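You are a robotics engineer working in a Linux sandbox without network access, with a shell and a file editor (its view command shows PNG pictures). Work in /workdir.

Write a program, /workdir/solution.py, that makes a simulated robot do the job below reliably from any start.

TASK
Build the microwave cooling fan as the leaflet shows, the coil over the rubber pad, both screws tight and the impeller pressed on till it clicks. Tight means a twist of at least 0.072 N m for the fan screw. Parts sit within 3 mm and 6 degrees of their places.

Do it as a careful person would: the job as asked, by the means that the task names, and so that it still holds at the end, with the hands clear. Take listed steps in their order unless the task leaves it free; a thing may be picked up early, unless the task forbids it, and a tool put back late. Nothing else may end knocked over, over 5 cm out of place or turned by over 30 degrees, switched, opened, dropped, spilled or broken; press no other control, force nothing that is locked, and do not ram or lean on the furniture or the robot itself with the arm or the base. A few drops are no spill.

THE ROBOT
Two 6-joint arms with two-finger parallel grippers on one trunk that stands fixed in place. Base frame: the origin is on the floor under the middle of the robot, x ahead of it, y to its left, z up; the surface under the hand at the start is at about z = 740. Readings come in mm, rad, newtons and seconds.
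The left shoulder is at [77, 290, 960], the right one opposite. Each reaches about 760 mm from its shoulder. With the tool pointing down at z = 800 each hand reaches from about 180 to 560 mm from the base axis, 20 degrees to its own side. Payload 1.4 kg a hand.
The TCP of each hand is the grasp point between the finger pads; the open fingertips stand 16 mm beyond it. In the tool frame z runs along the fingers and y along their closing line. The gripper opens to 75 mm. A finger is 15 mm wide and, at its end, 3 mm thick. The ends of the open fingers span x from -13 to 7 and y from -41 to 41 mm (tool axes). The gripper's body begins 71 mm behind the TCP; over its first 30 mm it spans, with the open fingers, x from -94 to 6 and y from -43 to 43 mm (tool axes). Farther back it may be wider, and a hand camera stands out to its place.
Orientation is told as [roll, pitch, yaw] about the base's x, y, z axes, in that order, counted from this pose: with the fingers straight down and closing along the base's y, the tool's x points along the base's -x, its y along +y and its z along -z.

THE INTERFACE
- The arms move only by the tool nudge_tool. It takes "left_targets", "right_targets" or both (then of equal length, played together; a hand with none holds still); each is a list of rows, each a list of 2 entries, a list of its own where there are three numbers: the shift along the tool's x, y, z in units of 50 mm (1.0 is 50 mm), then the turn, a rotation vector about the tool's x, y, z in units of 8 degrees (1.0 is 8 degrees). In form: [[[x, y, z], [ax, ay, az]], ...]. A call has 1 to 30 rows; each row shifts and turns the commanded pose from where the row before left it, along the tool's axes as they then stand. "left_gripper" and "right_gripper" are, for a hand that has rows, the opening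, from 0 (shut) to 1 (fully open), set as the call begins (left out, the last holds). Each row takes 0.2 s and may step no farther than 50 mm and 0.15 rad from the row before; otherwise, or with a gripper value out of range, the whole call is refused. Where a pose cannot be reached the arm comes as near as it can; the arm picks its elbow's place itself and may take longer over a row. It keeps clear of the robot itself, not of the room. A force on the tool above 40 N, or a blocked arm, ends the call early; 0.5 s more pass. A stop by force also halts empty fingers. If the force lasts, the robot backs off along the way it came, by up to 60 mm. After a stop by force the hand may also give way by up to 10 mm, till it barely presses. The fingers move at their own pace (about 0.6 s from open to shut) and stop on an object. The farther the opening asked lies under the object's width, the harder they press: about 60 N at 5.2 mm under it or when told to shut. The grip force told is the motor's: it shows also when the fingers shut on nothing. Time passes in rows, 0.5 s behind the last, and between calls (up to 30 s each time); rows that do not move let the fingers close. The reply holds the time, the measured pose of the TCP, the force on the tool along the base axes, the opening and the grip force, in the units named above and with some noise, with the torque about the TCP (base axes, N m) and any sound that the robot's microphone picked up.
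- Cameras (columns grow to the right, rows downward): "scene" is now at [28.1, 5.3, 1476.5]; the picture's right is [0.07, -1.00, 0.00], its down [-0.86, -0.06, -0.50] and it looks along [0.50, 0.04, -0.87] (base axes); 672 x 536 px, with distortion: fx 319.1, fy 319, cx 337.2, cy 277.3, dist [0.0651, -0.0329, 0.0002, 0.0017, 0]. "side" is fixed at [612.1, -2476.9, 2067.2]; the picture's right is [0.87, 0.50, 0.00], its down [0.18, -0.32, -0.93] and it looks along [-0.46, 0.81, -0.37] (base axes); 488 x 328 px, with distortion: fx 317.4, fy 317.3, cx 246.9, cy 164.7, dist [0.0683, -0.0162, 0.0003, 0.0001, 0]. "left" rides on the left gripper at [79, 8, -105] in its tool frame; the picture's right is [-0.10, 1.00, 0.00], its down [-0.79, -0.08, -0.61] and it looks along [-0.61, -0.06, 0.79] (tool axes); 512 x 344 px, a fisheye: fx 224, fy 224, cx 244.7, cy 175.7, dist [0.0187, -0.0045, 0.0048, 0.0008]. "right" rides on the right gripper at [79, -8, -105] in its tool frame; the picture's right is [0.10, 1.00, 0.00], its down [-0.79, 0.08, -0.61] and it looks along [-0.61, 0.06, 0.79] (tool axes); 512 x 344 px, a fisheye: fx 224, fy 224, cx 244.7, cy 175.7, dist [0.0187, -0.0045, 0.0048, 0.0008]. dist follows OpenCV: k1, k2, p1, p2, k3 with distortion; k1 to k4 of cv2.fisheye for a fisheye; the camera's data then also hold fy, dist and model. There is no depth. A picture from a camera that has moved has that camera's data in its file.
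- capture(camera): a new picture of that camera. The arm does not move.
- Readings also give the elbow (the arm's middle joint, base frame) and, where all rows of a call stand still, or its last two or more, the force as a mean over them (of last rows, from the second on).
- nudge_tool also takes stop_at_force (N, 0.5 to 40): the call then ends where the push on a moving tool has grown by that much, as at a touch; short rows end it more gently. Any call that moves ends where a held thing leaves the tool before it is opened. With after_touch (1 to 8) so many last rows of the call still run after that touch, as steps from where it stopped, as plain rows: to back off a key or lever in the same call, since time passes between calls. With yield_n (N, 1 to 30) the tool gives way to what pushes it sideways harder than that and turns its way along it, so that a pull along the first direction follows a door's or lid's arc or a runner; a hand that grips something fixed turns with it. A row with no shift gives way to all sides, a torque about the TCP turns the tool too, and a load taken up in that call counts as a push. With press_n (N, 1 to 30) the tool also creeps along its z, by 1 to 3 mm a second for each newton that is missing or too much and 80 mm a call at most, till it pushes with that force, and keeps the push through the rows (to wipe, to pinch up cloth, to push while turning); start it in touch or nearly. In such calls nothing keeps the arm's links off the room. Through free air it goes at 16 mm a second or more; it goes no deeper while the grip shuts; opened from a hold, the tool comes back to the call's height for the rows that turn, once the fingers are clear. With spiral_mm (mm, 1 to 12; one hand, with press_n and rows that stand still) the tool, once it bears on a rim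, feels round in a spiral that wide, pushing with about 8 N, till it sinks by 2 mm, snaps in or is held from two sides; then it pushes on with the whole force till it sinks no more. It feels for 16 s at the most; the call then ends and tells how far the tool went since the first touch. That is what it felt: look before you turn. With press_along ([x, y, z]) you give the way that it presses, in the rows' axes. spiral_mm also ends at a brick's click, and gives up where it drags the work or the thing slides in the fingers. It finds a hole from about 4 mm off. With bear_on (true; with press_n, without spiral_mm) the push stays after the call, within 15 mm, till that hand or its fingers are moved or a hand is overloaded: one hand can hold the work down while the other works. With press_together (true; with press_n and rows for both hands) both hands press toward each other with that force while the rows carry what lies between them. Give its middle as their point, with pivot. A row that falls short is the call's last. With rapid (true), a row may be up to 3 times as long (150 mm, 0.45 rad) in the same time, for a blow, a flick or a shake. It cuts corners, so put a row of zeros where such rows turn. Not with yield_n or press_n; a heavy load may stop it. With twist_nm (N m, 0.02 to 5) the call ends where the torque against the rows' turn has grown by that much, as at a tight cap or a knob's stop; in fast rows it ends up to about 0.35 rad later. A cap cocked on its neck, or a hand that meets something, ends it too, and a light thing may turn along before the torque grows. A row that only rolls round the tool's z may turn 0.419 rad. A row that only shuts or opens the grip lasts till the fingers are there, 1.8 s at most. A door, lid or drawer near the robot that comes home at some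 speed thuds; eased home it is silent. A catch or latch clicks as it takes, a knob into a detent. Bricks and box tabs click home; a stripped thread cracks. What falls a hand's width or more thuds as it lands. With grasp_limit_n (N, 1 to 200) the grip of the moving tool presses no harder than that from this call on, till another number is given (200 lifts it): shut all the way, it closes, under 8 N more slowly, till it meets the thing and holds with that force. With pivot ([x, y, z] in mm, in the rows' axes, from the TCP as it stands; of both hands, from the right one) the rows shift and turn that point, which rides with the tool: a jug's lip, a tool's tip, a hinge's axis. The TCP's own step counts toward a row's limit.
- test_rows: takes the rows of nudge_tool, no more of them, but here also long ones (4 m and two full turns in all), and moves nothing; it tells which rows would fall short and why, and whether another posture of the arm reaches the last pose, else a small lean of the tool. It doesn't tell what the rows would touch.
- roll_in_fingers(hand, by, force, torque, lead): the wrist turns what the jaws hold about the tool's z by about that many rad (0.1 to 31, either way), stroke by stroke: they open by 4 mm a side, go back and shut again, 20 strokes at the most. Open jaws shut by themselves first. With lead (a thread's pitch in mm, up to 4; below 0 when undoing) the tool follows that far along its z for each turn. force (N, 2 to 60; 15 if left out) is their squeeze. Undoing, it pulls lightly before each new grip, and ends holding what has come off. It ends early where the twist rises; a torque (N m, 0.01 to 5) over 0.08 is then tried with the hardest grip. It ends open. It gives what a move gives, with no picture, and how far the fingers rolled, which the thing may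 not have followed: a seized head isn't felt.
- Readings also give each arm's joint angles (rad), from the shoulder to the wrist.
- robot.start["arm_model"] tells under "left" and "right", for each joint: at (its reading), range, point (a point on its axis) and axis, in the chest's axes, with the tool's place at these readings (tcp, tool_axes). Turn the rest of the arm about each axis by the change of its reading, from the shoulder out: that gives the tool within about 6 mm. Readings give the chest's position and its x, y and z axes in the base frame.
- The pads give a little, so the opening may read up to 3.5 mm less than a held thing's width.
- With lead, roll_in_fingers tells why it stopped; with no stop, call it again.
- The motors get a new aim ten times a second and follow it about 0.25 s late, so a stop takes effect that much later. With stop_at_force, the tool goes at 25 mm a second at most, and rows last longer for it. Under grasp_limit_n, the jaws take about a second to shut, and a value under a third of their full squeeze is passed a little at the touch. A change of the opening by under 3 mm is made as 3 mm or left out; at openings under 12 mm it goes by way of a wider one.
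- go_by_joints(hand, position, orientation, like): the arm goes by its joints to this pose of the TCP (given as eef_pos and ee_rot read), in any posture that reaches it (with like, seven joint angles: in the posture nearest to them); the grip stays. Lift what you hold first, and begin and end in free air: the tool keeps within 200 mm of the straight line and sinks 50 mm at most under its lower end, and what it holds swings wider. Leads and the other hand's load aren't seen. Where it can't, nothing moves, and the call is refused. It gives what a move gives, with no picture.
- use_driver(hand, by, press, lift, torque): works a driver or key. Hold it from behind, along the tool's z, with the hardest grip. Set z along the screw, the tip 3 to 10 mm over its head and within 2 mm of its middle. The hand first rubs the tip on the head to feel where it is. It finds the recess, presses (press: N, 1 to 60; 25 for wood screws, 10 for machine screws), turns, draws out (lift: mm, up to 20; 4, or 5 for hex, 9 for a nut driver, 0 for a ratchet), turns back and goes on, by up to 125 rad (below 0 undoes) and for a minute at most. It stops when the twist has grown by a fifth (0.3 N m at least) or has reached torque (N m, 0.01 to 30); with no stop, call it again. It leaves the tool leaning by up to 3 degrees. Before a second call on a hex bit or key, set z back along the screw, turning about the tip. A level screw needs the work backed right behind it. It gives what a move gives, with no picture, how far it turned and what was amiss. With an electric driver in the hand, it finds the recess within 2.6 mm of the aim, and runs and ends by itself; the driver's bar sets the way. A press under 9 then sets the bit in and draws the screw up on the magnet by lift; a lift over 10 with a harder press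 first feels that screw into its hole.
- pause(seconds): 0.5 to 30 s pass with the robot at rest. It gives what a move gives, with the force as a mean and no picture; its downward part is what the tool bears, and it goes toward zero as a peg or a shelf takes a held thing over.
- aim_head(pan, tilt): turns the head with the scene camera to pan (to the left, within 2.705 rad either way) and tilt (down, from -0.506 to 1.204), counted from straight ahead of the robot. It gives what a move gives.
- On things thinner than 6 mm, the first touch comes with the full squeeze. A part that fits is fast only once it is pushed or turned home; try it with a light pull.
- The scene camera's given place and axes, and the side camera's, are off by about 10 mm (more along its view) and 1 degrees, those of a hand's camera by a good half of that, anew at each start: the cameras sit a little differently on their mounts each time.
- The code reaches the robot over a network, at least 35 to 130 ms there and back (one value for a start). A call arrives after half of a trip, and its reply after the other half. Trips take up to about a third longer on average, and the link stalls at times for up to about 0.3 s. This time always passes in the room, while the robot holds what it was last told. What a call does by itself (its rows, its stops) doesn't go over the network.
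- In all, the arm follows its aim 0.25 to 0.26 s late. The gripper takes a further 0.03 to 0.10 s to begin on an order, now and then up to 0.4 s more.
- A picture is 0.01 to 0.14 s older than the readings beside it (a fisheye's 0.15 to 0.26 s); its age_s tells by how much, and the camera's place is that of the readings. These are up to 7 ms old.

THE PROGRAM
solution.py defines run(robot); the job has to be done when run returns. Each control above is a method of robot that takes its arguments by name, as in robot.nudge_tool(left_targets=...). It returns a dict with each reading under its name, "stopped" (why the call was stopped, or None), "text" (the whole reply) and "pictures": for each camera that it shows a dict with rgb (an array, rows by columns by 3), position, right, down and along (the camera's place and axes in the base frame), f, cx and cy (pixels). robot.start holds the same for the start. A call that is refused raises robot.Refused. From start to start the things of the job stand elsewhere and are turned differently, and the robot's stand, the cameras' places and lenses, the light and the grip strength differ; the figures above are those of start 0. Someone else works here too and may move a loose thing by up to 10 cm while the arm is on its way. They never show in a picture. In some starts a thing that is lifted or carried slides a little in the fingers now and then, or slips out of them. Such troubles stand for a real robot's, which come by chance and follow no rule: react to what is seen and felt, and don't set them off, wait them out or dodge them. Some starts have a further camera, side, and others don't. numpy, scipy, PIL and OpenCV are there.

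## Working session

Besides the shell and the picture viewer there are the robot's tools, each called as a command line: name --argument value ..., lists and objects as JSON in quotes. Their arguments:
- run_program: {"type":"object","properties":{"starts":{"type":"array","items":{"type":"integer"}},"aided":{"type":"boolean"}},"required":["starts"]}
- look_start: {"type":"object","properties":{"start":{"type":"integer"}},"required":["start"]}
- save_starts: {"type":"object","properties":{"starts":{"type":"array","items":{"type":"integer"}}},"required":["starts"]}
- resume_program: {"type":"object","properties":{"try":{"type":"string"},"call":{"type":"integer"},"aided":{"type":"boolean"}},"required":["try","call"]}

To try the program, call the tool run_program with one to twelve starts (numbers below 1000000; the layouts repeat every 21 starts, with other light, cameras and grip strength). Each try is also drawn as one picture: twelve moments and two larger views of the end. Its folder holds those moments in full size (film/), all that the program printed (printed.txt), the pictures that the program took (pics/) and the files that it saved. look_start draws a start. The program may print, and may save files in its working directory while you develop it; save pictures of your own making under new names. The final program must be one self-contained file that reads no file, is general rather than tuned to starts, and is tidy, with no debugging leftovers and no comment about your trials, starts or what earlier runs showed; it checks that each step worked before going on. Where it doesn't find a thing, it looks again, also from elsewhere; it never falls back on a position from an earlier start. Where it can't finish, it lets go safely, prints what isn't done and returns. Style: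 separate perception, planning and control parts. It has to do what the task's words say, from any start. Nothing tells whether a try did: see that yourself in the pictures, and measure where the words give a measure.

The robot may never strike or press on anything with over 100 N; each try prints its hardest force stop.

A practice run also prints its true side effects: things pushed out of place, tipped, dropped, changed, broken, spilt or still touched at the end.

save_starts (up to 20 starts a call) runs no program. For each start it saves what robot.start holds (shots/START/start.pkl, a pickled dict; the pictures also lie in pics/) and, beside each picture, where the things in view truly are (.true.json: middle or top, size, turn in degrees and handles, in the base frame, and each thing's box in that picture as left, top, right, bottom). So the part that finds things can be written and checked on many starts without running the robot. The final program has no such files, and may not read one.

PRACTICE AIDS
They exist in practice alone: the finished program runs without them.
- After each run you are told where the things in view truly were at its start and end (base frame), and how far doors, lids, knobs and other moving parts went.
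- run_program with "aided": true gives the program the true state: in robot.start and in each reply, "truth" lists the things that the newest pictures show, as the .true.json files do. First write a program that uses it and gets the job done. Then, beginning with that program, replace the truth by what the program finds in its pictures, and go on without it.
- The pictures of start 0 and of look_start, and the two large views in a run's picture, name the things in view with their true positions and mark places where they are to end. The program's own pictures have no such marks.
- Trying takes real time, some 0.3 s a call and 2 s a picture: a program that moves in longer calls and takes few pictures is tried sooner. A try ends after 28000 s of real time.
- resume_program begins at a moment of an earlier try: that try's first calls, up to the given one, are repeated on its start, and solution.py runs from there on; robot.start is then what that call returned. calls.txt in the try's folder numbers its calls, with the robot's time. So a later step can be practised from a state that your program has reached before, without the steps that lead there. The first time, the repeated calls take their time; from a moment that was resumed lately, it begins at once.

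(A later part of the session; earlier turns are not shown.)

```bash
cd /workdir; cat src/50_plan.py src/55_swing.py
```

```text
# ======================================================================
# Planning: free space
# ======================================================================

class Relief:
    """The heights of all that stands on the bench, to keep the hands clear of it."""

    # Grades of clearance: the room (mm) round the fingers and round the hand's casing.
    GRADES = ((1.5, 5.0), (3.0, 8.0), (5.0, 12.0), (8.0, 16.0))
    PENALTY = np.array([np.inf, 3.0, 1.2, 0.3, 0.0])

    def __init__(self, things, clutter, vacated=None):
        self.heights = clutter.copy()
        for thing in things:
            points = apply(thing.frame, thing.part.shape.skin)
            np.maximum.at(self.heights, BENCH.cells(points), points[:, 2].astype(np.float32))
        if vacated is not None:
            footprint = np.zeros(BENCH.size, np.uint8)
            cells = BENCH.cells(apply(vacated.frame, vacated.part.shape.skin))
            footprint[cells] = 1
            self.heights[footprint > 0] = 0

    @lru_cache(maxsize=12)
    def widened(self, room):
        return cv2.dilate(self.heights, BENCH.disc(room + 0.6))

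    def clears(self, points, room):
        return (points[..., 2] > self.widened(room)[BENCH.cells(points)] + room / 4).all(-1)

    def grade(self, tools, opening):
        """From 0, where the hand would hit something, to 4, where it has ample room."""
        fingers, casing = apply(tools, Hand.finger_points(round(opening))), apply(tools, Hand.casing_points())
        above = casing[..., 2].min(-1) - TABLE_Z
        return sum(self.clears(fingers, near) & self.clears(casing, far) & (above > far) for near, far in self.GRADES)


SHOULDER = np.eye(6)[1]
FOLDED = (-0.14, 2.06, 1.12, np.pi / 2, 0.0)


def joint_line(start, end):
    return np.linspace(start, end, 3 + int(np.abs(end - start).max() / 0.05))


def straight(calibration, start, end):
    """Joint angles along a straight line of the hand, or None where it is out of reach."""
    twist = to_twist(inverse(start) @ end)
    shares = np.linspace(0, 1, 3 + int(max(norm(twist[:3]), 300 * norm(twist[3:])) / 8))
    path, margins = calibration.joints(np.array([blend(start, end, share) for share in shares]))
    return path if margins.min() > 0.01 else None


def raised(calibration, tool, height):
    """The pose this much higher: straight up as far as that is in easy reach, and the rest by the shoulder."""
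    shares = np.linspace(1, 0, 9)
    joints, margins = calibration.joints(np.array([moved(tool, share * height * UP) for share in shares]))
    k = np.argmax(margins >= min(margins[-1], 0.04))
    return calibration.tool(joints[k] + SHOULDER * (1 - shares[k]) * height / calibration.kinematics.jacobian(joints[k])[2, 1])


def plan_transit(calibration, relief, start, end, opening, load=None):
    """A way from one posture to another that keeps the hand, and the points of its load, over everything."""
    def is_free(path, grade, room):
        tools = calibration.tool(path)
        points = apply(tools, Hand.finger_points(round(opening))[::9] if load is None else load.points)
        return (calibration.kinematics.margin(path).min() > least_margin and relief.grade(tools, opening).min() >= grade
                and relief.clears(points, room).all() and points[..., 2].min() > TABLE_Z + room)

    least_margin = min(0.015, *calibration.kinematics.margin(np.array([start, end]))) - 0.008
    lifts = sorted(itertools.product((0.0, 0.08, 0.16, 0.28, 0.45), repeat=2), key=sum)
    folded = [np.r_[np.clip(q[0], -0.9, 0.9), FOLDED] for q in (start, end)]
    for (grade, room), detour in itertools.product(((4, 14.0), (2, 8.0), (1, 2.0)), ([], folded)):
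        for first, second in lifts:
            stops = [start, start - first * SHOULDER, *detour, end - second * SHOULDER, end]
            up, *across, down = (joint_line(*pair) for pair in zip(stops, stops[1:]))
            if is_free(np.vstack(across), grade, room) and (grade == 1 or is_free(np.vstack([up[1:], down[:-1]]), 1, 2.0)):
                return np.vstack([up, *across, down])
    raise Failed("there is no free way for the arm")


def plan_view(arm, target, relief, distance, earlier=()):
    """A posture in which the camera looks at the target, as unlike the earlier postures as may be; or None."""
    tools = (turn(2, HEADINGS)[:, None] @ turn(1, np.arange(-1.0, 0.4, 0.15)) @ TOOL_DOWN).reshape(-1, 4, 4)
    sight = unit(np.array([-0.2, 0.0, 1.0]))
    tools[:, :3, 3] = target - apply(tools, arm.calibration.mount[:3, 3] + distance * sight)
    joints, margins = arm.calibration.joints(tools)
    costs = 2 + 2 * (tools[:, 2, :3] @ sight) + 0.1 * norm(joints - arm.joints) + 0.03 / np.maximum(margins, 0.01)
    if len(earlier):
        costs -= np.minimum(norm((joints[:, None] - earlier) * (2, 1, 1, 1, 1, 0.5)).min(1), 1.5)
    usable = (margins > 0.08) & (Hand.lowest(tools, Hand.FULL_OPENING) > TABLE_Z + 35)
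    if usable.any():
        usable[usable] = relief.grade(moved(tools[usable], -20 * UP), Hand.FULL_OPENING) == 4
    return joints[usable][costs[usable].argmin()] if usable.any() else None


# ======================================================================
# Planning: grasps
# ======================================================================

@dataclass
class Grasp:
    """How a hand takes a thing: the thing's pose in the tool's frame, and how wide the fingers come."""

    arm: object
    thing: Thing
    grip: Grip
    in_hand: np.ndarray
    on_table: bool = False
    askew: float = 0.0
    opening: float = 0.0
    cost: float = 0.0

    @property
    def tool(self):
        return self.thing.frame @ inverse(self.in_hand)


@dataclass
class Transfer:
    """A grasp and the pose to which it brings the thing: into its slot, or to a better place on the table.

    A grasp without a grip drags the thing there.
    """

    grasp: Grasp
    goal: np.ndarray
    cost: float
    relay: bool = False


PITCHES = np.r_[-0.8, -0.76, np.arange(-0.7, 0.75, 0.1)]
MOST_TILT = 0.83
PICK_HOVER = 32.0
PLACE_HOVER = 20.0
RELEASE_ROOM = 7.0
DRAG = 45.0
HANDY_SPOT = np.array([340.0, 0.0])


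def closing_lines(frame, grip, rough):
    """The ways in which the pads may close. A lying screw is taken with its tip in sight, unless only to move it."""
    if grip.axis is not None:
        lines = frame[:3, grip.axis] * np.array([[1], [-1]])
    elif abs(frame[2, 2]) > 0.9:
        lines = np.c_[np.cos(HEADINGS), np.sin(HEADINGS)] @ frame[:3, :2].T
    else:
        lines = unit(np.cross(UP, frame[:3, 2])) * np.array([[1], [-1]])[:1 + rough]
    return lines[np.abs(lines[:, 2]) < 0.45]


def list_grasps(arm, thing, rough):
    grasps = []
    for grip in thing.part.grips:
        for askew, line in itertools.product(lattice(0.25, grip.swivel * rough)[:, 0], closing_lines(thing.frame, grip, rough)):
            line = apply(turn(2, askew), line)
            down = unit(line * line[2] - UP)
            point = thing.middle if askew else apply(thing.frame, grip.point)
            tools = pose(np.c_[np.cross(line, down), line, down], point) @ turn(1, PITCHES) @ shift(*-Hand.PAD)
            depths = TABLE_Z - Hand.lowest(tools, grip.width)
            grasps += [Grasp(arm, thing, grip, inverse(moved(tool, depth * UP * (depth > -2))) @ thing.frame, depth > -2, askew)
                       for tool, depth in zip(tools, depths)]
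    return grasps


def posture_cost(arm, tools, rise):
    """What speaks against these poses of the hand, each with the line above it; infinite if out of reach."""
    joints, margins = arm.calibration.joints(tools)
    above, margins_above = arm.calibration.joints(moved(tools, rise * UP))
    margins = np.minimum(margins, margins_above)
    tilt = np.arccos(np.clip(-tools[..., 2, 2], -1, 1))
    stretch = np.maximum(1 - np.minimum(arm.kinematics.bend(joints), arm.kinematics.bend(above)) / 0.7, 0)
    costs = 0.04 / np.maximum(margins, 0.025) + tilt ** 2 + 1.5 * stretch ** 2 + mishap_cost(arm, joints)
    return np.where(margins > 0.025, costs, np.inf), joints


def mishap_cost(arm, joints):
    """Grows for postures like those in which something has gone wrong."""
    return sum(2.5 * np.exp(-norm((joints - mishap) / (0.15, 0.3, 0.5, 0.4, 0.4, 0.6)) ** 2) for mishap in arm.mishaps)


def usable_grasps(arm, thing, relief, rough=False):
    """The grasps that this arm reaches, each with the opening that leaves most room."""
    usable = []
    for (grip, askew), group in itertools.groupby(list_grasps(arm, thing, rough), lambda grasp: (grasp.grip, grasp.askew)):
        grasps = list(group)
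        tools = thing.frame @ inverse(np.array([grasp.in_hand for grasp in grasps]))
        costs = posture_cost(arm, tools, PICK_HOVER)[0] + grip.cost + abs(askew)
        near = np.flatnonzero(np.isfinite(costs))
        if len(near):
            openings = np.minimum(grip.width + np.array([22, 15, 10]) + 20 * min(abs(askew), 0.6), Hand.FULL_OPENING)
            penalties = np.array([Relief.PENALTY[relief.grade(moved(tools[near], 2 * UP), opening)] for opening in openings])
            usable += [replace(grasps[i], opening=openings[each.argmin()], cost=costs[i] + each.min())
                       for i, each in zip(near, penalties.T) if np.isfinite(each.min())]
    return usable


def plan_transfer(grasps, goals, relief, rise, goal_costs=0.0, precise=False):
    """The best pair of a grasp, all being by one arm, and a goal pose of the thing; or None."""
    if not grasps:
        return None
    tools = goals @ inverse(np.array([grasp.in_hand for grasp in grasps]))[:, None]
    costs, joints = posture_cost(grasps[0].arm, tools, rise)
    costs += np.array([grasp.cost for grasp in grasps])[:, None] + goal_costs
    if precise:
        costs += np.where(-tools[..., 2, 2] > np.cos(MOST_TILT), 0.6 * np.cos(joints[..., 5]) ** 2, np.inf)
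    widths = np.array([grasp.grip.width for grasp in grasps])
    best = Transfer(None, None, np.inf)
    order = np.argsort(costs, axis=None)[:3000]
    for batch in np.array_split(order, 1 + len(order) // 100):
        rows, columns = np.unravel_index(batch, costs.shape)
        totals = costs[rows, columns]
        if not totals[0] < best.cost:
            break
        for width in set(widths[rows[np.isfinite(totals)]]):
            same = (widths[rows] == width) & np.isfinite(totals)
            opening = min(width + RELEASE_ROOM, Hand.FULL_OPENING)
            totals[same] += Relief.PENALTY[relief.grade(moved(tools[rows[same], columns[same]], 4 * UP), opening)]
        k = totals.argmin()
        if totals[k] < best.cost:
            best = Transfer(grasps[rows[k]], goals[columns[k]], totals[k])
    return best if best.grasp else None


def plan_fitting(grasps, slot, bench, relief):
    """The best way to bring a thing straight into its slot, or None."""
    angles = np.arange(0, 2 * np.pi - 0.01, slot.part.period) if slot.part.keyed else HEADINGS
    rise = bench.top + PLACE_HOVER - slot.seat
    return plan_transfer(grasps, bench.base.frame @ slot.frame @ turn(2, angles), relief, rise, precise=True)


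def free_spots(bench, relief, radius, count):
    """Roomy places on the bare table that both arms reach well."""
    centres = BENCH.centres()
    room = depth_inside(bench.bare & (relief.heights == 0)) - radius
    costs = norm(centres - HANDY_SPOT) / 120 - np.minimum(room, 45) / 15 + 100 * (room < 12)
    spots = []
    for _ in range(count):
        spots.append(centres[np.unravel_index(costs.argmin(), costs.shape)])
        costs[norm(centres - spots[-1]) < 110] = np.inf
    return spots


def lying(part, spot, yaw):
    """A part at rest on the table with its middle over this spot."""
    thing = Thing(part, planar(0, 0, yaw) @ part.rest)
    return Thing(part, moved(thing.frame, np.r_[spot - thing.middle[:2], 0]))


def plan_parking(arm, bench):
    """A pose on the bare table for the load of this arm."""
    load, relief = arm.load, bench.relief()
    spots = free_spots(bench, relief, load.part.shape.ball[1], 3)
    goals = np.array([lying(load.part, spot, yaw).frame for spot in spots for yaw in HEADINGS])
    transfer = plan_transfer([Grasp(arm, load.at(arm.tool), load.grip, load.in_hand)], goals, relief, PICK_HOVER)
    if transfer is None:
        raise Failed(f"there is no room to put the {load.part.name} down")
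    return transfer.goal


def plan_relay(grasp_sets, arms, bench, relief, slot):
    """The best way to set a thing down where it is easier to bring into its slot, or None."""
    part, goals, goal_costs = slot.part, [], []
    is_round = not part.keyed and lean(part.rest) < 1
    for spot in free_spots(bench, relief, part.shape.ball[1], 2):
        for index, yaw in enumerate(HEADINGS):
            thing = lying(part, spot, yaw)
            if index == 0 or not is_round:
                onward = cheapest(plan_fitting(usable_grasps(arm, thing, relief), slot, bench, relief) for arm in arms)
            goals.append(thing.frame)
            goal_costs.append(onward.cost if onward else 12.0)
    best = cheapest(plan_transfer(grasps, np.array(goals), relief, PICK_HOVER, np.array(goal_costs)) for grasps in grasp_sets)
    return best and replace(best, relay=True, cost=0.5 * best.cost + 1.5)


def plan_drag(arm, thing, relief):
    """The best way to pull a small thing nearer with the shut fingers, set down behind it; or None."""
    outward, skin = unit((thing.middle - arm.kinematics.root) * (1, 1, 0)), apply(thing.frame, thing.part.shape.skin)
    pulls = np.linspace(0, DRAG, 4)[:, None] * outward
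    if thing.radius > 35 or not relief.clears(skin + UP - pulls[1:, None], 3.0).all():
        return None
    far_side = ((skin - thing.middle) @ outward).max()
    behind = planar(*(thing.middle + (far_side + 7) * outward)[:2], np.arctan2(outward[1], outward[0]))
    tools = behind @ turn(1, -np.arange(0.4, 1.0, 0.05))[:, None] @ turn(2, HEADINGS) @ TOOL_DOWN @ shift(0, 0, -Hand.TIP)
    tools = tools.reshape(-1, 4, 4)
    tools[:, 2, 3] += TABLE_Z - Hand.lowest(tools, 0)
    joints, margins = arm.calibration.joints(tools)
    grades = np.min([relief.grade(moved(tools, 2 * UP - pull), 0) for pull in pulls], 0)
    costs = 0.1 / np.maximum(margins, 0.015) + tools[:, 2, 2] + Relief.PENALTY[grades] + mishap_cost(arm, joints)
    costs[margins < 0.015] = np.inf
    if np.isfinite(costs.min()):
        grasp = Grasp(arm, thing, None, inverse(tools[costs.argmin()]) @ thing.frame, on_table=True)
        return Transfer(grasp, moved(thing.frame, -pulls[-1]), costs.min(), relay=True)
    return None


def plan_gathering(arms, bench):
    """A drag for a part that is out of easy reach, or will be once the assembly has grown; or None."""
    for thing in bench.loose:
        relief = bench.foreseen(thing.part).relief(thing, lenient=True)
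        if not any(grasp.cost < 4.5 for arm in arms for grasp in usable_grasps(arm, thing, relief, rough=True)):
            transfer = cheapest(plan_drag(arm, thing, bench.relief(thing, lenient=True)) for arm in arms)
            if transfer:
                return transfer
    return None


def plan_clearing(arms, bench, thing, reach):
    """The best way to move aside a heavier loose part that lies within this reach of a thing, or None."""
    points = apply(thing.frame, thing.part.shape.skin[::5])
    for other in bench.loose:
        if other.part.mass > thing.part.mass and other.part.shape.distance(apply(inverse(other.frame), points)).min() < reach:
            relief, slot = bench.relief(other, lenient=True), next(slot for slot in LEAFLET if slot.part is other.part)
            transfer = plan_relay([usable_grasps(arm, other, relief, rough=True) for arm in arms], arms, bench, relief, slot)
            if transfer:
                return transfer
    return None


def plan_taking(arms, bench, things, slot):
    """The best way to bring one of these things into the slot, or else to a better place; or None."""
    options = []
    for lenient, relay in itertools.product((False, True), repeat=2):
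        for thing in things:
            relief = bench.relief(thing, lenient)
            sets = [usable_grasps(arm, thing, relief, rough=relay) for arm in arms]
            best = (plan_relay(sets, arms, bench, relief, slot) if relay and any(sets) else
                    cheapest(plan_fitting(grasps, slot, bench, relief) for grasps in sets))
            options.append(best and replace(best, cost=best.cost + lenient))
        if cheapest(options) and cheapest(options).cost < 2.2 + 1.5 * relay + lenient:
            break
    return cheapest(options)


def plan_fetch(arms, bench, slot):
    """The best next move toward filling a slot, or None. What lies on the part is moved off it first."""
    things = [thing for thing in bench.loose if thing.part is slot.part]
    return (cheapest(plan_clearing(arms, bench, thing, 1.0) for thing in things)
            or plan_taking(arms, bench, things, slot)
            or cheapest(plan_drag(arm, thing, bench.relief(thing, lenient=True)) for arm in arms for thing in things)
            or cheapest(plan_clearing(arms, bench, thing, 50.0) for thing in things))


def cheapest(transfers):
    return min(filter(None, transfers), key=lambda transfer: transfer.cost, default=None)


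def least_seen(arm, bench, pictures):
    """The place on this arm's side of the bench where one more picture adds most."""
    centres = BENCH.centres()
    sharpness = np.sqrt(BENCH.fuse(pictures, [picture.clear for picture in pictures], BARE, 1)[1])
    table = (cv2.blur(bench.bare.astype(np.float32), (41, 41)) > 0.4) & (norm(centres - bench.base.middle[:2]) < 440)
    own = table & (centres[..., 1] * np.sign(arm.kinematics.root[1]) > -20)
    gain = cv2.blur(own * np.maximum(1 - sharpness, 0) ** 2, (111, 111))
    gain[~own | (norm(centres - arm.kinematics.root[:2]) > 640)] = 0
    return np.r_[centres[np.unravel_index(gain.argmax(), gain.shape)], TABLE_Z]


# ======================================================================
# Planning: turning a screw with the wrist
# ======================================================================

SCREW_PAD = np.array([2.5, 0.0, 14.0])
SCREW_OPENING = 15.5


@dataclass
class Swing:
    """A posture round a screw, and the range of the last joint over which the wrist alone can turn it."""

    arm: object
    joints: np.ndarray
    rolls: np.ndarray
    cost: float


def wrist_path(arm, joints, axis, rolls):
    """Postures that differ in the wrist alone, one for each roll, and keep the pads on a vertical axis."""
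    path = np.tile(joints, (len(rolls), 1))
    path[:, 5] = rolls
    for _ in range(5):
        pads = apply(arm.calibration.tool(path), SCREW_PAD)
        effects = arm.kinematics.jacobian(path, pads)[:, :2, 3:5]
        path[:, 3:5] += np.linalg.solve(effects, (axis - pads)[:, :2, None])[..., 0]
    return path


def plan_swing(arm, foot, obstacles, relief):
    """The best strokes round a screw that stands on this spot, among these points of the assembly; or None."""
    outward = foot - arm.kinematics.root
    facing = turn(2, np.arctan2(outward[1], outward[0]))
    upright = turn(1, -np.arctan2(Kinematics.HAND[0] + SCREW_PAD[0], Kinematics.HAND[2] + SCREW_PAD[2])) @ TOOL_DOWN
    rolls, swings = np.arange(-1.95, 2.0, 0.1), []
    for forward, sideways in itertools.product(np.arange(-0.12, 0.45, 0.06), (-0.08, 0, 0.08)):
        tool = shift(*foot + 3 * UP) @ facing @ turn(1, -forward) @ turn(0, sideways) @ upright @ shift(*-SCREW_PAD)
        joints, margin = arm.calibration.joints(tool)
        if min(margin, arm.calibration.joints(moved(tool, 18 * UP))[1]) < 0.025:
            continue
        path = wrist_path(arm, joints, foot, rolls)
        tools = arm.calibration.tool(path)
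        lowest = Hand.lowest(tools, SCREW_OPENING)
        highest = apply(tools, [(SCREW_PAD[0], y, Hand.TIP + Hand.SKIN) for y in (-4.3, 4.3)])[..., 2].max(-1)
        tools[:, 2, 3] += foot[2] - lowest
        room = Hand.shape(SCREW_OPENING).distance(apply(inverse(tools), obstacles)).min(-1)
        usable = (room > 0.3) & (arm.kinematics.margin(path) > 0.02) & (relief.grade(moved(tools, 35 * UP), SCREW_OPENING) > 0)
        stretch = 4 * max(1 - arm.kinematics.bend(joints) / 0.65, 0)
        shunned = np.zeros(len(path)) + 0.3 * mishap_cost(arm, path)
        for first, last in itertools.combinations(range(len(rolls)), 2):
            window = slice(first, last + 1)
            if 5 <= last - first <= 18 and usable[window].all():
                cover = SCREW_HEAD - highest[window].max() + lowest[window].min()
                cost = (15 / (last - first) + 0.8 * max(3.2 - cover, 0) ** 2 + stretch ** 2
                        + 0.25 * max(2.5 - room[window].min(), 0) ** 2 + shunned[window].max())
                swings.append(Swing(arm, path[(first + last) // 2], rolls[window], cost))
                swings[-1].info=(forward,sideways,cover,room[window].min(),arm.kinematics.bend(joints)) #DBG
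    return cheapest(swings)


def plan_screwing(arms, bench, screw):
    """The best way to turn a screw that stands in its place in the assembly, or None."""
    others = [thing for thing, built in zip(bench.assembly[1:], bench.built) if built is not screw]
    foot = apply(bench.base.frame, np.r_[screw.frame[:2, 3], BRIDGE_TOP])
    points = np.vstack([apply(thing.frame, thing.part.shape.skin) for thing in others])
    obstacles = points[points[:, 2] > foot[2] + 1.5][::3]
    return cheapest(plan_swing(arm, foot, obstacles, bench.relief()) for arm in arms)
```

```bash
cd /workdir; cat src/40_calib.py src/22_hand.py; grep -n "^def \|^class \|    def " src/30_picture.py src/35_map.py src/20_shapes.py
```

```text
# ======================================================================
# Perception: calibration
# ======================================================================

class Calibration:
    """Where the hand and its camera truly are for given readings."""

    OFFSET, FLEX, HAND, ROOT = slice(0, 6), slice(6, 12), slice(12, 18), slice(18, 24)
    USUAL = np.r_[np.zeros(6), 0, 0.0006, 0.001, 0.010, 0.015, 0, np.zeros(12)]
    SPREAD = np.r_[0.03, 0.02, 0.02, 0.04, 0.03, 0.06, 1e-6, 4e-4, 4e-4, 0.004, 0.004, 1e-6,
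                   0.8, 0.6, 0.6, 0.004, 0.007, 0.004, 1.0, 1.0, 3.0, 0.004, 0.007, 1e-6]
    JOINT_NOISE = 0.0013

    def __init__(self, kinematics, mount):
        self.kinematics, self.mount = kinematics, mount
        self.values = self.USUAL.copy()
        self.table_tint = None

    def _trunk(self, values):
        return shift(*self.kinematics.root) @ from_twist(values[self.ROOT]) @ shift(*-self.kinematics.root)

    def tool(self, q, values=None, torques=None):
        v = self.values if values is None else values
        torques = self.kinematics.gravity_torques(q) if torques is None else torques
        flange = self.kinematics.forward(q + v[self.OFFSET] + v[self.FLEX] * torques)
        return self._trunk(v) @ flange @ from_twist(v[self.HAND])

    def joints(self, tools):
        """The readings that bring the hand to these poses, and their margins from the limits."""
        v = self.values
        q = self.kinematics.solve(inverse(self._trunk(v)) @ tools @ inverse(from_twist(v[self.HAND])))
        read = q - v[self.OFFSET] - v[self.FLEX] * self.kinematics.gravity_torques(q)
        return read, np.where(self.kinematics.bend(q) > 1e-6, self.kinematics.margin(read), -1.0)

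    def find_mount(self, pictures):
        """Places the camera on the hand by the outlines of the fingers."""
        sights = [Sight(p, Hand.shape(round(p.opening, 1)), self.mount) for p in pictures]
        steps = lattice(1.5, 16, 13, 20)
        best = steps[sum(scan(s, np.eye(4), steps) for s in sights).argmax()]
        fit = fit_pose(sights, shift(*best), spread(6, 0.006), expected=np.eye(4))
        if fit.quality < 0.5:
            raise Failed("the hand's camera does not show the fingers clearly")
        self.mount = inverse(fit.frame) @ self.mount

    def find_tint(self, pictures):
        """Takes the commonest tint on the bench for the table's, as this camera shows it."""
        tints = np.vstack([p.logarithms[2::4, 2::4, 1:][p.on_bench] for p in pictures])
        counts, *edges = np.histogram2d(*tints.T, bins=np.arange(-0.7, 0.7, 0.01))
        peak = np.unravel_index(cv2.GaussianBlur(counts, (0, 0), 1.2).argmax(), counts.shape)
        self.table_tint = edges[0][list(peak)] + 0.005


@dataclass
class Sighting:
    """A thing's pose in a camera's frame, and the covariance of that pose."""

    picture: Picture
    thing: Thing
    seen: np.ndarray
    covariance: np.ndarray


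def calibrate(sightings):
    """Fits the arms' errors, and the places of the sighted things on the table, to the sightings."""
    things = list(dict.fromkeys(s.thing for s in sightings))
    calibrations = list(dict.fromkeys(s.picture.arm.calibration for s in sightings))
    frames, count = np.array([thing.frame for thing in things]), 3 * len(things)

    def misfit_of(calibration):
        group = [s for s in sightings if s.picture.arm.calibration is calibration]
        index = [things.index(s.thing) for s in group]
        joints = np.array([s.picture.joints for s in group])
        torques = calibration.kinematics.gravity_torques(joints)
        seen = calibration.mount @ np.array([s.seen for s in group])
        jacobians = calibration.kinematics.jacobian(joints, frames[index, :3, 3]) * Calibration.JOINT_NOISE
        local = np.array([np.kron(np.eye(2), frame[:3, :3].T) for frame in frames[index]]) @ jacobians
        noise = np.array([s.covariance for s in group]) + local @ local.swapaxes(1, 2) + spread(0.3, 0.003)
        whiten = np.linalg.inv(np.linalg.cholesky(noise))

        def misfit(scaled, places):
            tools = calibration.tool(joints, Calibration.USUAL + scaled * Calibration.SPREAD, torques)
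            error = inverse(places[index]) @ tools @ seen
            return (whiten @ np.c_[error[:, :3, 3], rotation_vector(error[:, :3, :3])][..., None]).ravel()
        return misfit

    def places_of(x):
        steps = x[:count].reshape(-1, 3)
        places = turn(2, steps[:, 2] / 100) @ frames
        places[:, :3, 3] = frames[:, :3, 3] + steps * (1, 1, 0)
        return places

    def residuals(x):
        places = places_of(x)
        errors = np.concatenate([f(scaled, places) for f, scaled in zip(misfits, np.split(x[count:], len(misfits)))])
        return np.r_[errors / (1 + (errors / 2.5) ** 2) ** 0.3, x[:count] / 100, x[count:]]

    misfits = [misfit_of(calibration) for calibration in calibrations]
    start = np.r_[np.zeros(count), np.concatenate([(c.values - c.USUAL) / c.SPREAD for c in calibrations])]
    solution = least_squares(residuals, start, method="lm", max_nfev=10 * len(start), ftol=1e-3).x
    for calibration, scaled in zip(calibrations, np.split(solution[count:], len(calibrations))):
        calibration.values = Calibration.USUAL + scaled * Calibration.SPREAD
    for thing, place in zip(things, places_of(solution)):
        thing.frame = place

class Hand:
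    """The gripper in the tool's frame."""

    TIP = 16.0
    FRONT = 6.5
    BACK = -4.2
    SKIN = 1.0
    PAD = np.array([0.0, 0.0, 12.0])
    FULL_OPENING = 75.0
    # Up the finger: z, its thickness, the x of its back edge and how far its inner face recedes.
    PROFILE = np.array([[TIP, 2.65, BACK, 0.0], [4.0, 4.75, -15.5, 0.0], [-12.0, 7.55, -30.0, 0.9],
                        [-29.0, 14.6, -45.2, 1.9], [-50.0, 23.2, -64.0, 3.0], [-58.0, 24.5, -72.0, 3.0]])
    CASING = [((-94, 7), (-45, 45), (-101, -70)), ((-78, -10), (-34, 34), (-235, -101)), ((-76, 7), (-45, 45), (-70, -57)),
              ((55, 102), (-31, 31), (-142, -90)), ((-10, 75), (-22, 22), (-150, -122))]
    CORNERS = np.array([corner for extent in CASING for corner in itertools.product(*extent)], float)

    @classmethod
    def finger(cls, opening, side, levels):
        """Corners of one finger, four at each of the chosen levels of the profile."""
        return np.array([[(x, side * (opening / 2 + y), z) for x, y in
                          ((cls.FRONT, gap), (cls.FRONT, thick), (back, thick), (back, gap))]
                         for z, thick, back, gap in cls.PROFILE[levels]])

    @classmethod
    @lru_cache(maxsize=64)
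    def shape(cls, opening):
        shape = Shape()
        for side in (-1, 1):
            corners = cls.finger(opening, side, slice(None))
            shape.block(corners[:3].reshape(-1, 3)).block(corners[2:].reshape(-1, 3))
            shape.line(corners[0, 0], *corners[:5, 1])
            if opening > 30:
                shape.line(corners[0, 0], *corners[:4, 3])
        wide = max(45, opening / 2 + 25)
        shape.block(list(itertools.product((-94, 7), (-wide, wide), (-72, -57))))
        shape.block(list(itertools.product((-12, 7), (-opening / 2 - 1, opening / 2 + 1), (-57, -45))))
        for extent in cls.CASING[:2]:
            shape.block(list(itertools.product(*extent)))
        return shape

    @classmethod
    @lru_cache(maxsize=64)
    def finger_points(cls, opening):
        """Points all over the fingers, densest at their ends."""
        points = []
        for side in (-1, 1):
            corners = cls.finger(opening, side, slice(None))
            for z in np.r_[16:-12:-4, -12:-60:-7.5]:
                ring = np.apply_along_axis(lambda c: np.interp(-z, -cls.PROFILE[:, 0], c), 0, corners)
                spacing = 4 + (cls.TIP - z) / 14
                points += [ring, *(between(a, b, spacing) for a, b in zip(ring, np.roll(ring, 1, 0)))]
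        return np.vstack(points)

    @classmethod
    @lru_cache(maxsize=1)
    def casing_points(cls):
        points = []
        for extent in cls.CASING:
            grid = np.meshgrid(*(np.linspace(a, b, 2 + int((b - a) / 16)) for a, b in extent), indexing="ij")
            grid = np.stack(grid, -1).reshape(-1, 3)
            points.append(grid[(grid[..., None] == extent).any((1, 2))])
        return np.vstack(points)

    @classmethod
    def lowest(cls, tools, opening):
        """The height of the lowest corner of the fingertips."""
        corners = np.vstack([cls.finger(opening, side, [0])[0] for side in (-1, 1)]) + (0, 0, cls.SKIN)
        return apply(tools, corners)[..., 2].min(-1)
src/30_picture.py:6:class Picture:
src/30_picture.py:13:    def __init__(self, data, arm):
src/30_picture.py:23:    def tool(self):
src/30_picture.py:29:    def camera(self):
src/30_picture.py:34:    def smooth(self):
src/30_picture.py:38:    def coarse_rays(self):
src/30_picture.py:44:    def clear(self):
src/30_picture.py:52:    def logarithms(self):
src/30_picture.py:57:    def on_bench(self):
src/30_picture.py:65:    def tones(self):
src/30_picture.py:77:    def share(self, colour):
src/30_picture.py:87:    def paleness(self):
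src/30_picture.py:93:    def beside(self, things):
src/30_picture.py:105:    def gradient(self, blur):
src/30_picture.py:109:    def project(self, points):
src/30_picture.py:116:    def rays(self, pixels):
src/30_picture.py:124:    def inside(self, pixels):
src/30_picture.py:128:    def find_edges(self, pixels, normals, reach):
src/30_picture.py:143:class Sight:
src/30_picture.py:151:    def edges(self, frame):
src/30_picture.py:164:    def linearised(self, frame, reach):
src/30_picture.py:177:class Fit:
src/30_picture.py:184:def fit_pose(sights, frame, doubt, reaches=(4, 3, 2, 2, 1.5, 1.5), expected=None):
src/30_picture.py:200:def scan(sight, frame, steps, blur=1.2):
src/30_picture.py:214:def locate(sights, frame, steps, doubt, turns=(np.eye(4),), reaches=(3, 2, 2, 1.5, 1.5)):
src/30_picture.py:223:def gleam(sight, frame, steps):
src/30_picture.py:236:def locate_steel(sights, frames, steps, penalties=0.0):
src/30_picture.py:243:def locate_screw(sights, screw, reach, angles=HEADINGS):
src/35_map.py:6:class Chart:
src/35_map.py:11:    def __init__(self, low, high):
src/35_map.py:15:    def cells(self, points):
src/35_map.py:19:    def centres(self, stride=1):
src/35_map.py:23:    def lay(self, picture, layers, height):
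src/35_map.py:33:    def fuse(self, pictures, masks, colour, height):
src/35_map.py:44:    def around(cls, point, reach):
src/35_map.py:48:    def disc(cls, radius):
src/35_map.py:53:    def footprint(cls, points, reach):
src/35_map.py:64:def search(part, rest, pictures, masks, chart, count, yaws=None):
src/35_map.py:89:def mean_under(layer, cells):
src/35_map.py:93:def map_clutter(pictures, things):
src/35_map.py:113:def find_leaflet(pictures, bare, top, things):
src/35_map.py:126:def leaning_heights(places):
src/35_map.py:135:def opened(cells, radius):
src/35_map.py:139:def depth_inside(cells):
src/20_shapes.py:6:class Shape:
src/20_shapes.py:9:    def __init__(self, spacing=2.0):
src/20_shapes.py:17:    def _add_edge(self, points, tangents):
src/20_shapes.py:21:    def line(self, *corners):
src/20_shapes.py:27:    def circle(self, x, y, z, radius, arc=(0, 2 * np.pi)):
src/20_shapes.py:33:    def rectangle(self, xs, ys, z, rounding=0.0):
src/20_shapes.py:41:    def block(self, corners):
src/20_shapes.py:47:    def box(self, xs, ys, zs, rounding=0.0):
src/20_shapes.py:55:    def cylinder(self, x, y, zs, radius, hole=0.0):
src/20_shapes.py:61:    def edges(self, eye):
src/20_shapes.py:73:    def hides(self, eye, points, grown=-0.15):
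src/20_shapes.py:92:    def distance(self, points):
src/20_shapes.py:103:    def ball(self):
src/20_shapes.py:109:    def skin(self):
src/20_shapes.py:116:    def facets(self):
src/20_shapes.py:128:def between(start, end, spacing):
```

```bash
cd /workdir; cat src/30_picture.py; cat dev/rec.py dev/ed.py
```

```text
# ======================================================================
# Perception: pictures and edge fits
# ======================================================================

class Picture:
    """One picture of a hand's fisheye camera, with the arm's state when it was taken."""

    RIM = 246
    BORDER = 3
    TONE_STEPS = (0.02, 0.005, 0.005)

    def __init__(self, data, arm):
        self.arm, self.joints, self.opening = arm, arm.joints, arm.opening
        self._values = self._tool = None
        self.rgb = data["rgb"]
        self.size = np.array(self.rgb.shape[1::-1])
        self.focal = np.array([data["f"], data["fy"]])
        self.centre = np.array([data["cx"], data["cy"]])
        self.distortion = np.r_[np.asarray(data["dist"])[::-1], 1.0]

    @property
    def tool(self):
        if self._values is not self.arm.calibration.values:
            self._values, self._tool = self.arm.calibration.values, self.arm.calibration.tool(self.joints)
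        return self._tool

    @property
    def camera(self):
        return self.tool @ self.arm.calibration.mount

    @property
    @lru_cache(maxsize=10)
    def smooth(self):
        return cv2.GaussianBlur(self.rgb.astype(np.float32), (0, 0), 0.6)

    @property
    def coarse_rays(self):
        """The pixels of every fourth row and column, and their rays."""
        pixels = np.stack(np.meshgrid(*(np.arange(1.5, n, 4) for n in self.size)), -1)
        return pixels, self.rays(pixels)

    @cached_property
    def clear(self):
        """1 for the pixels that look past the hand, else 0."""
        (pixels, rays), mount = self.coarse_rays, self.arm.calibration.mount
        hidden = Hand.shape(round(self.opening)).hides(mount[:3, 3], apply(mount, 200 * rays.reshape(-1, 3)), 1.5)
        clear = self.inside(pixels) & ~hidden.reshape(pixels.shape[:2])
        return cv2.resize(clear.astype(np.uint8), self.size, interpolation=cv2.INTER_NEAREST)

    @property
    def logarithms(self):
        """The logarithms of each pixel's brightness, red to green and blue to green."""
        return np.log(self.smooth + 6) @ np.float32([[1 / 3, 1, 0], [1 / 3, -1, -1], [1 / 3, 0, 1]])

    @property
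    def on_bench(self):
        """Which of the coarse pixels look at the table's plane within the arms' reach."""
        camera = self.camera
        ways = self.coarse_rays[1] @ camera[:3, :3].T
        spots = camera[:3, 3] + ways * (TABLE_Z - camera[2, 3]) / np.minimum(ways[..., 2:], -1e-3)
        return (np.abs(spots[..., :2] - (480, 0)) < (260, 450)).all(-1) & (self.clear[2::4, 2::4] > 0)

    @cached_property
    def tones(self):
        """Brightness, redness and blueness against the bare table nearby, as three planes of bytes."""
        logarithms, on_bench, tint = self.logarithms, self.on_bench, self.arm.calibration.table_tint
        coarse = logarithms[2::4, 2::4]
        for _ in range(3):
            bare = (on_bench * np.exp(-(norm(coarse[..., 1:] - tint) / 0.035) ** 4)).astype(np.float32) + 1e-6
            tint = ((coarse[..., 1:] * bare[..., None]).sum((0, 1)) + 200 * tint) / (bare.sum() + 200)
        light = cv2.GaussianBlur(bare * coarse[..., 0], (0, 0), 5) + 0.01 * np.average(coarse[..., 0], weights=bare)
        light = cv2.resize(light / (cv2.GaussianBlur(bare, (0, 0), 5) + 0.01), self.size)
        return [np.clip(128.5 + (logarithms[..., channel] - table) / step, 0, 255).astype(np.uint8)
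                for channel, (table, step) in enumerate(zip((light, *tint), self.TONE_STEPS))]

    def share(self, colour):
        """How well each pixel has this colour, from 0 to 255."""
        shares = []
        for plane, (low, high), step in zip(self.tones, astuple(colour), self.TONE_STEPS):
            levels = np.arange(256) - 128
            table = np.clip(np.minimum(levels - low / step, high / step - levels) / 10 + 0.5, 0, 1)
            shares.append(cv2.LUT(plane, (255 * table).astype(np.uint8)))
        return np.minimum.reduce(shares)

    @lru_cache(maxsize=6)
    def paleness(self):
        """From -1 for the tint of the table round about to 1 for that of steel that mirrors the ceiling."""
        tint = np.clip(self.tones[2] - self.tones[1].astype(np.float32) + 128, 0, 255)
        table = np.clip(cv2.medianBlur(tint.astype(np.uint8), 41), 110, 146)
        return np.clip((tint - table - 20) / 16, -1, 1) * self.clear

    def beside(self, things):
        """1 for the pixels that show neither the hand nor these things, else 0."""
        mask, back = self.clear.copy(), inverse(self.camera)
        for thing in things:
            for corners in thing.part.shape.hulls:
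                points = apply(back @ thing.frame, corners)
                if points[:, 2].min() > 0:
                    outline = cv2.convexHull(np.rint(self.project(points)).astype(np.int32))
                    cv2.polylines(cv2.fillConvexPoly(mask, outline, 0), [outline], True, 0, 3)
        return mask

    @lru_cache(maxsize=6)
    def gradient(self, blur):
        soft = cv2.GaussianBlur(self.smooth, (0, 0), blur)
        return np.stack(np.gradient(soft, axis=(1, 0)), -1)

    def project(self, points):
        """Pixels of points given in the camera's frame."""
        off_axis = np.maximum(np.hypot(points[..., 0], points[..., 1]), 1e-9)
        angle = np.arctan2(off_axis, points[..., 2])
        scale = angle * np.polyval(self.distortion, angle ** 2) / off_axis
        return points[..., :2] * scale[..., None] * self.focal + self.centre

    def rays(self, pixels):
        """Unit directions, in the camera's frame, in which pixels look."""
        flat = (np.asarray(pixels, float) - self.centre) / self.focal
        angle = bent = np.maximum(norm(flat), 1e-9)
        for _ in range(6):
            angle = bent / np.polyval(self.distortion, angle ** 2)
        return np.concatenate([flat * (np.sin(angle) / bent)[..., None], np.cos(angle)[..., None]], -1)

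    def inside(self, pixels):
        return ((pixels > self.BORDER).all(-1) & (pixels < self.size - 1 - self.BORDER).all(-1)
                & (norm(pixels - self.centre) < self.RIM))

    def find_edges(self, pixels, normals, reach):
        """How far along each normal the nearest strong edge lies, and its contrast."""
        steps = np.arange(-reach - 1, reach + 1.01, 0.5)
        lines = (pixels[:, None] + steps[:, None] * normals[:, None]).astype(np.float32)
        profiles = cv2.remap(self.smooth, lines, None, cv2.INTER_CUBIC, borderMode=cv2.BORDER_REPLICATE)
        slopes, steps = norm(profiles[:, 2:] - profiles[:, :-2]), steps[2:-2]
        before, here, after = slopes[:, :-2], slopes[:, 1:-1], slopes[:, 2:]
        merit = np.sqrt(here) * np.exp(-(steps / reach) ** 2) * (here >= before) * (here > after)
        best = np.arange(len(pixels)), merit.argmax(1)
        bend = np.minimum(before[best] - 2 * here[best] + after[best], -1e-6)
        contrast = here[best] * (merit[best] > 0)
        return steps[best[1]] + np.clip(0.25 * (before[best] - after[best]) / bend, -0.5, 0.5), contrast


@dataclass
class Sight:
    """A shape in a picture. The camera and the screens, which may hide it, share one frame."""

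    picture: Picture
    shape: Shape
    camera: np.ndarray
    screens: list = field(default_factory=list)

    def edges(self, frame):
        """The visible edge points of the shape at this pose, with their pixels and normals."""
        to_camera = inverse(self.camera) @ frame
        eye = inverse(to_camera)[:3, 3]
        points, tangents = self.shape.edges(eye)
        pixels = self.picture.project(apply(to_camera, points))
        shown = self.picture.inside(pixels) & ~self.shape.hides(eye, points)
        for shape, place in self.screens:
            back = inverse(place)
            shown[shown] = ~shape.hides(apply(back, self.camera[:3, 3]), apply(back @ frame, points[shown]), 0.6)
        along = self.picture.project(apply(to_camera, points + 0.1 * tangents)) - pixels
        return points[shown], pixels[shown], unit(along[shown])[:, ::-1] * (1, -1)

    def linearised(self, frame, reach):
        """How the edges move with a twist of the pose, how far off they are, and their weights."""
        points, pixels, normals = self.edges(frame)
        if not len(points):
            return np.empty((0, 6)), np.empty(0), np.empty(0)
        to_camera = inverse(self.camera) @ frame
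        nearby = self.picture.project(apply(to_camera, points + 0.01 * np.eye(3)[:, None]))
        slopes = ((nearby - pixels) * normals).sum(-1).T / 0.01
        offsets, contrast = self.picture.find_edges(pixels, normals, reach)
        return np.c_[slopes, np.cross(points, slopes)], offsets, contrast ** 2 / (contrast ** 2 + 30)


@dataclass
class Fit:
    frame: np.ndarray
    covariance: np.ndarray
    quality: float
    count: int


def fit_pose(sights, frame, doubt, reaches=(4, 3, 2, 2, 1.5, 1.5), expected=None):
    """Moves a shape onto its edges. The doubt is the covariance of its twist away from the expected pose."""
    expected = frame if expected is None else expected
    prior = np.linalg.inv(doubt)
    for reach in reaches:
        slopes, offsets, strength = map(np.concatenate, zip(*(s.linearised(frame, reach) for s in sights)))
        drift, step = to_twist(inverse(expected) @ frame), np.zeros(6)
        for tolerance in np.maximum(0.35, reach * np.array([0.5, 0.3, 0.22, 0.17])):
            weights = strength / (1 + ((offsets - slopes @ step) / tolerance) ** 2) ** 2 / (3 * tolerance ** 2)
            information = slopes.T @ (slopes * weights[:, None]) + prior
            step = np.linalg.solve(information, slopes.T @ (weights * offsets) - prior @ drift)
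        frame = frame @ from_twist(step)
    agreement = strength * np.exp(-((offsets - slopes @ step) / 0.8) ** 2)
    return Fit(frame, np.linalg.inv(information), agreement.sum() / max(len(agreement), 8), len(agreement))


def scan(sight, frame, steps, blur=1.2):
    """How well the shape's edges lie on the picture's for each shift (in the camera's parent axes)."""
    points, _, normals = sight.edges(frame)
    if len(points) < 8:
        return np.zeros(len(steps))
    chosen = slice(None, None, 1 + len(points) // 160)
    back = inverse(sight.camera)
    spots = apply(back @ frame, points[chosen]) + (steps @ back[:3, :3].T)[:, None]
    pixels = np.clip(np.rint(sight.picture.project(spots)).astype(int), 0, sight.picture.size - 1)
    across = np.einsum("spcd,pd->spc", sight.picture.gradient(blur)[pixels[..., 1], pixels[..., 0]], normals[chosen])
    contrast = norm(across) * blur
    return (contrast / (contrast + 6)).mean(1)


def locate(sights, frame, steps, doubt, turns=(np.eye(4),), reaches=(3, 2, 2, 1.5, 1.5)):
    """Fits a shape, beginning at whichever of the shifts and turns suits the pictures best."""
    starts = [frame @ turned for turned in turns]
    blur = 1.2 if len(steps) < 2 or norm(steps[1] - steps[0]) < 1.6 else 1.8
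    scores = np.array([sum(scan(sight, start, steps, blur) for sight in sights) for start in starts])
    which, step = np.unravel_index(scores.argmax(), scores.shape)
    return fit_pose(sights, moved(starts[which], steps[step]), doubt, reaches)


def gleam(sight, frame, steps):
    """How much paleness (square mm) a steel shape explains, for each shift: it is pale where it mirrors what is above."""
    points, normals = sight.shape.facets
    eye, back = apply(inverse(frame), sight.camera[:3, 3]), inverse(sight.camera)
    ways = unit(eye - points)
    facing = (ways * normals).sum(1)
    upward = (2 * facing[:, None] * normals - ways) @ frame[2, :3]
    weights = np.maximum(facing, 0) * np.clip(0.5 + 2 * upward, 0, 1) * ~sight.shape.hides(eye, points)
    shown = weights >= 0.01 * weights.max()
    pixels = sight.picture.project(apply(back @ frame, points[shown]) + (steps @ back[:3, :3].T)[:, None])
    return cv2.remap(sight.picture.paleness(), pixels.astype(np.float32), None, cv2.INTER_LINEAR) @ weights[shown]


def locate_steel(sights, frames, steps, penalties=0.0):
    """Of these poses and shifts the one that gleams most, and its mean gleam."""
    scores = np.array([np.mean([gleam(sight, frame, steps) for sight in sights], 0) for frame in frames]) - penalties
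    which, step = np.unravel_index(scores.argmax(), scores.shape)
    return moved(frames[which], steps[step]), scores.max()


def locate_screw(sights, screw, reach, angles=HEADINGS):
    """The pose of a lying screw, sought this far away and turned by these angles, and its gleam.

    What gleams on beyond its ends is something longer.
    """
    frame = locate_steel(sights, screw.frame @ screw.swung(angles), lattice(1.0, reach, reach, 0))[0]
    frame, shine = locate_steel(sights, frame @ screw.swung(np.arange(-4, 5) * 0.045), lattice(0.25, 1, 1, 0))
    beyond = np.mean([gleam(sight, frame, np.outer((-17, 17), frame[:3, 2] * (1, 1, 0))) for sight in sights], 0)
    return frame, shine - 3 * max(beyond.max(), 0)

import pickle as _pickle, zlib as _zlib, os as _os, time as _time
np.set_printoptions(precision=2,suppress=True,linewidth=170)
class Recorder:
    def __init__(s,robot): s._r=robot; s.start=robot.start; s.Refused=robot.Refused; s.log=[]; s.first=0; s.truth=robot.start.get('truth'); s.all=[]; s.note()
    def note(s):
        for t in s.truth or []:
            s.all=[o for o in s.all if o['name']!=t['name'] or norm(np.array(o['centre'])-t['centre'])>6]+[t]
    def __getattr__(s,name):
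        def call(**k):
            r=getattr(s._r,name)(**k); s.log.append((name,k,{a:b for a,b in r.items() if a not in('pictures',)}))
            extra=[l for l in r['text'].split('\n') if l and 'joints allow' not in l and not l.startswith(('left_','right_','chest','head','t:','truth','The truth'))]
            if extra and name!='capture': say('    >>',now(),name,' | '.join(extra)[:330])
            if r.get('truth'): s.truth=r['truth']; s.note()
            return r
        return call
    def save(s): _pickle.dump((s.start,s.log),open('log.pkl','wb'))
def true_things(truth,name):
    truth=truth['things'] if isinstance(truth,dict) else truth
    return [planar(*t['centre'][:2],np.radians(t['yaw'])) for t in truth if t['name']==name]
_out=[]
def say(*a):
    if not _out: _out.append(open('say.txt','w'))
    print(*a,file=_out[0],flush=True)
PARTS={p.name:p for p in list(globals().values()) if isinstance(p,Part)}
class _P(_pickle.Pickler):
    def persistent_id(s,o):
        if isinstance(o,Recorder): return 'robot'
        if isinstance(o,type) and globals().get(o.__name__) is o and o.__module__==Recorder.__module__: return o.__name__
        if 'PARTS' in globals() and isinstance(o,Part): return 'part:'+o.name
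        if isinstance(o,np.ndarray) and o.dtype==np.uint8 and o.ndim==3 and o.size>3e5:
            h='%08x%08x'%(_zlib.crc32(o.tobytes()),_zlib.adler32(o.tobytes())); p=f'/workdir/store/{h}.npy'
            if not _os.path.exists(p): np.save(p,o)
            return 'rgb:'+h
    def reducer_override(s,o):
        if type(o).__module__==Recorder.__module__ and not isinstance(o,type) and hasattr(o,'__dict__') and not callable(o):
            return _copyreg._reconstructor,(type(o),object,None),{k:v for k,v in vars(o).items() if k not in('tones','clear','skin','ball','reply','heard')}|({'heard':''} if hasattr(o,'heard') else {})
        return NotImplemented
import copyreg as _copyreg
def checkpoint(robot,name,state):
    _P(open(f'ck_{name}.pkl','wb')).dump(state); say('CHECKPOINT',name,'call',robot.first+len(robot.log),'t',max([r.get('t',0) for _,_,r in robot.log[-9:]]+[0]),'cpu %.0f'%_time.process_time())
def restore(robot,path):
    class U(_pickle.Unpickler):
        def persistent_load(s,i): return robot if i=='robot' else np.load(f'/workdir/store/{i[4:]}.npy') if i.startswith('rgb:') else PARTS[i[5:]] if i.startswith('part:') else globals()[i]
    return U(open(path,'rb')).load()

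import os as _os
def claim():
    for i in range(99):
        try: _os.mkdir(f'/workdir/claims/{i}'); return i
        except FileExistsError: pass

DBG=[]; SEEN=[]; ROBOT=[]
def now(): return '[%d]'%(ROBOT[0].first+len(ROBOT[0].log)) if ROBOT else ''
def seen(tag,sight,fit,before,*more):
    if not ROBOT: return
    d=fit.frame[:3,3]-before[:3,3]; r=rotation_vector(fit.frame[:3,:3]@before[:3,:3].T)
    say('  ~',now(),tag,'q%.2f n%d'%(fit.quality,fit.count),'d',d.round(1),(r*1e3).round().astype(int),*more)
    im=draw([(sight,fit.frame)],size=300,pad=14); cv2.putText(im,now()+tag,(2,12),0,.42,(0,0,255),1); _os.makedirs('seen',exist_ok=True); SEEN.append(tag); n='seen/%04d_%03d'%(ROBOT[0].first+len(ROBOT[0].log),len(SEEN)); cv2.imwrite(n+'.jpg',im); _P(open(n+'.pkl','wb')).dump((tag,sight,fit,before))
def draw(items,scale=4,pad=12,size=None,gamma=.7,flip=True):
    """items: (sight, frame)"""
    pts=[s.edges(M)[1:] for s,M in items]; rgb=items[0][0].picture.rgb
    A=np.vstack([p for p,_ in pts]+[np.empty((0,2))])
    if not len(A): A=np.array([[0,0],[512,344]])
    lo=np.maximum(A.min(0)-pad,0).astype(int); hi=np.minimum(A.max(0)+pad,[512,344]).astype(int)
    if size: scale=size/(hi-lo).max()
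    im=cv2.resize((255*(rgb[lo[1]:hi[1],lo[0]:hi[0],::-1]/255.)**gamma).astype(np.uint8),None,fx=scale,fy=scale,interpolation=cv2.INTER_CUBIC)
    for (px,n),col in zip(pts,[(0,255,0),(255,0,255),(255,255,0),(0,0,255)]*9):
        for p,m in zip((px-lo+.5)*scale-.5,n):
            t=np.array([m[1],-m[0]])*1.5; cv2.line(im,tuple(np.rint((p-t)*8).astype(int)),tuple(np.rint((p+t)*8).astype(int)),col,1,cv2.LINE_AA,3)
    return np.ascontiguousarray(im[::-1,::-1]) if flip else im

NAMES={'rubber grommet':GROMMET,'brass spacer':SPACER,'thrust collar':COLLAR,'flat bearing bridge':FLAT_BRIDGE,'blue bearing bridge':BLUE_BRIDGE,'fan rotor':ROTOR,'fan stator':STATOR,'fan impeller':IMPELLER,'fan screw':SCREW,'fan base':BASE}
def report(robot,reach=75):
    """true poses, in the base's frame, of what is near the base"""
    B=[t for t in robot.truth or [] if t['name']=='fan base']
    if not B: return say('   truth: no base in view')
    F=inverse(planar(*B[0]['centre'][:2],np.radians(B[0]['yaw']))); out=[]
    for t in robot.truth:
        p=apply(F,t['centre'])
        if norm(p[:2])<reach and t is not B[0]: out.append('%s(%.0f %.0f %.0f y%d t%d)'%(t['name'].split()[-1],*p,(t['yaw']-B[0]['yaw']+180)%360-180,t['tilt']))
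    say('   truth: base',B[0]['centre'],B[0]['yaw'],B[0]['tilt'],*out)
def screws(robot,z=790): return ' '.join('(z%d y%d t%d)'%(t['centre'][2]-740,t['yaw'],t['tilt']) for t in robot.truth or [] if t['name']=='fan screw' and t['centre'][2]>z)
SQUEEZES=[14,20,20]
import re
def sub(path, old, new, count=1):
    s=open(path).read()
    assert s.count(old)>=1, (path, old[:60])
    assert count!=1 or s.count(old)==1, ('many', path, old[:60])
    open(path,'w').write(s.replace(old,new))
```

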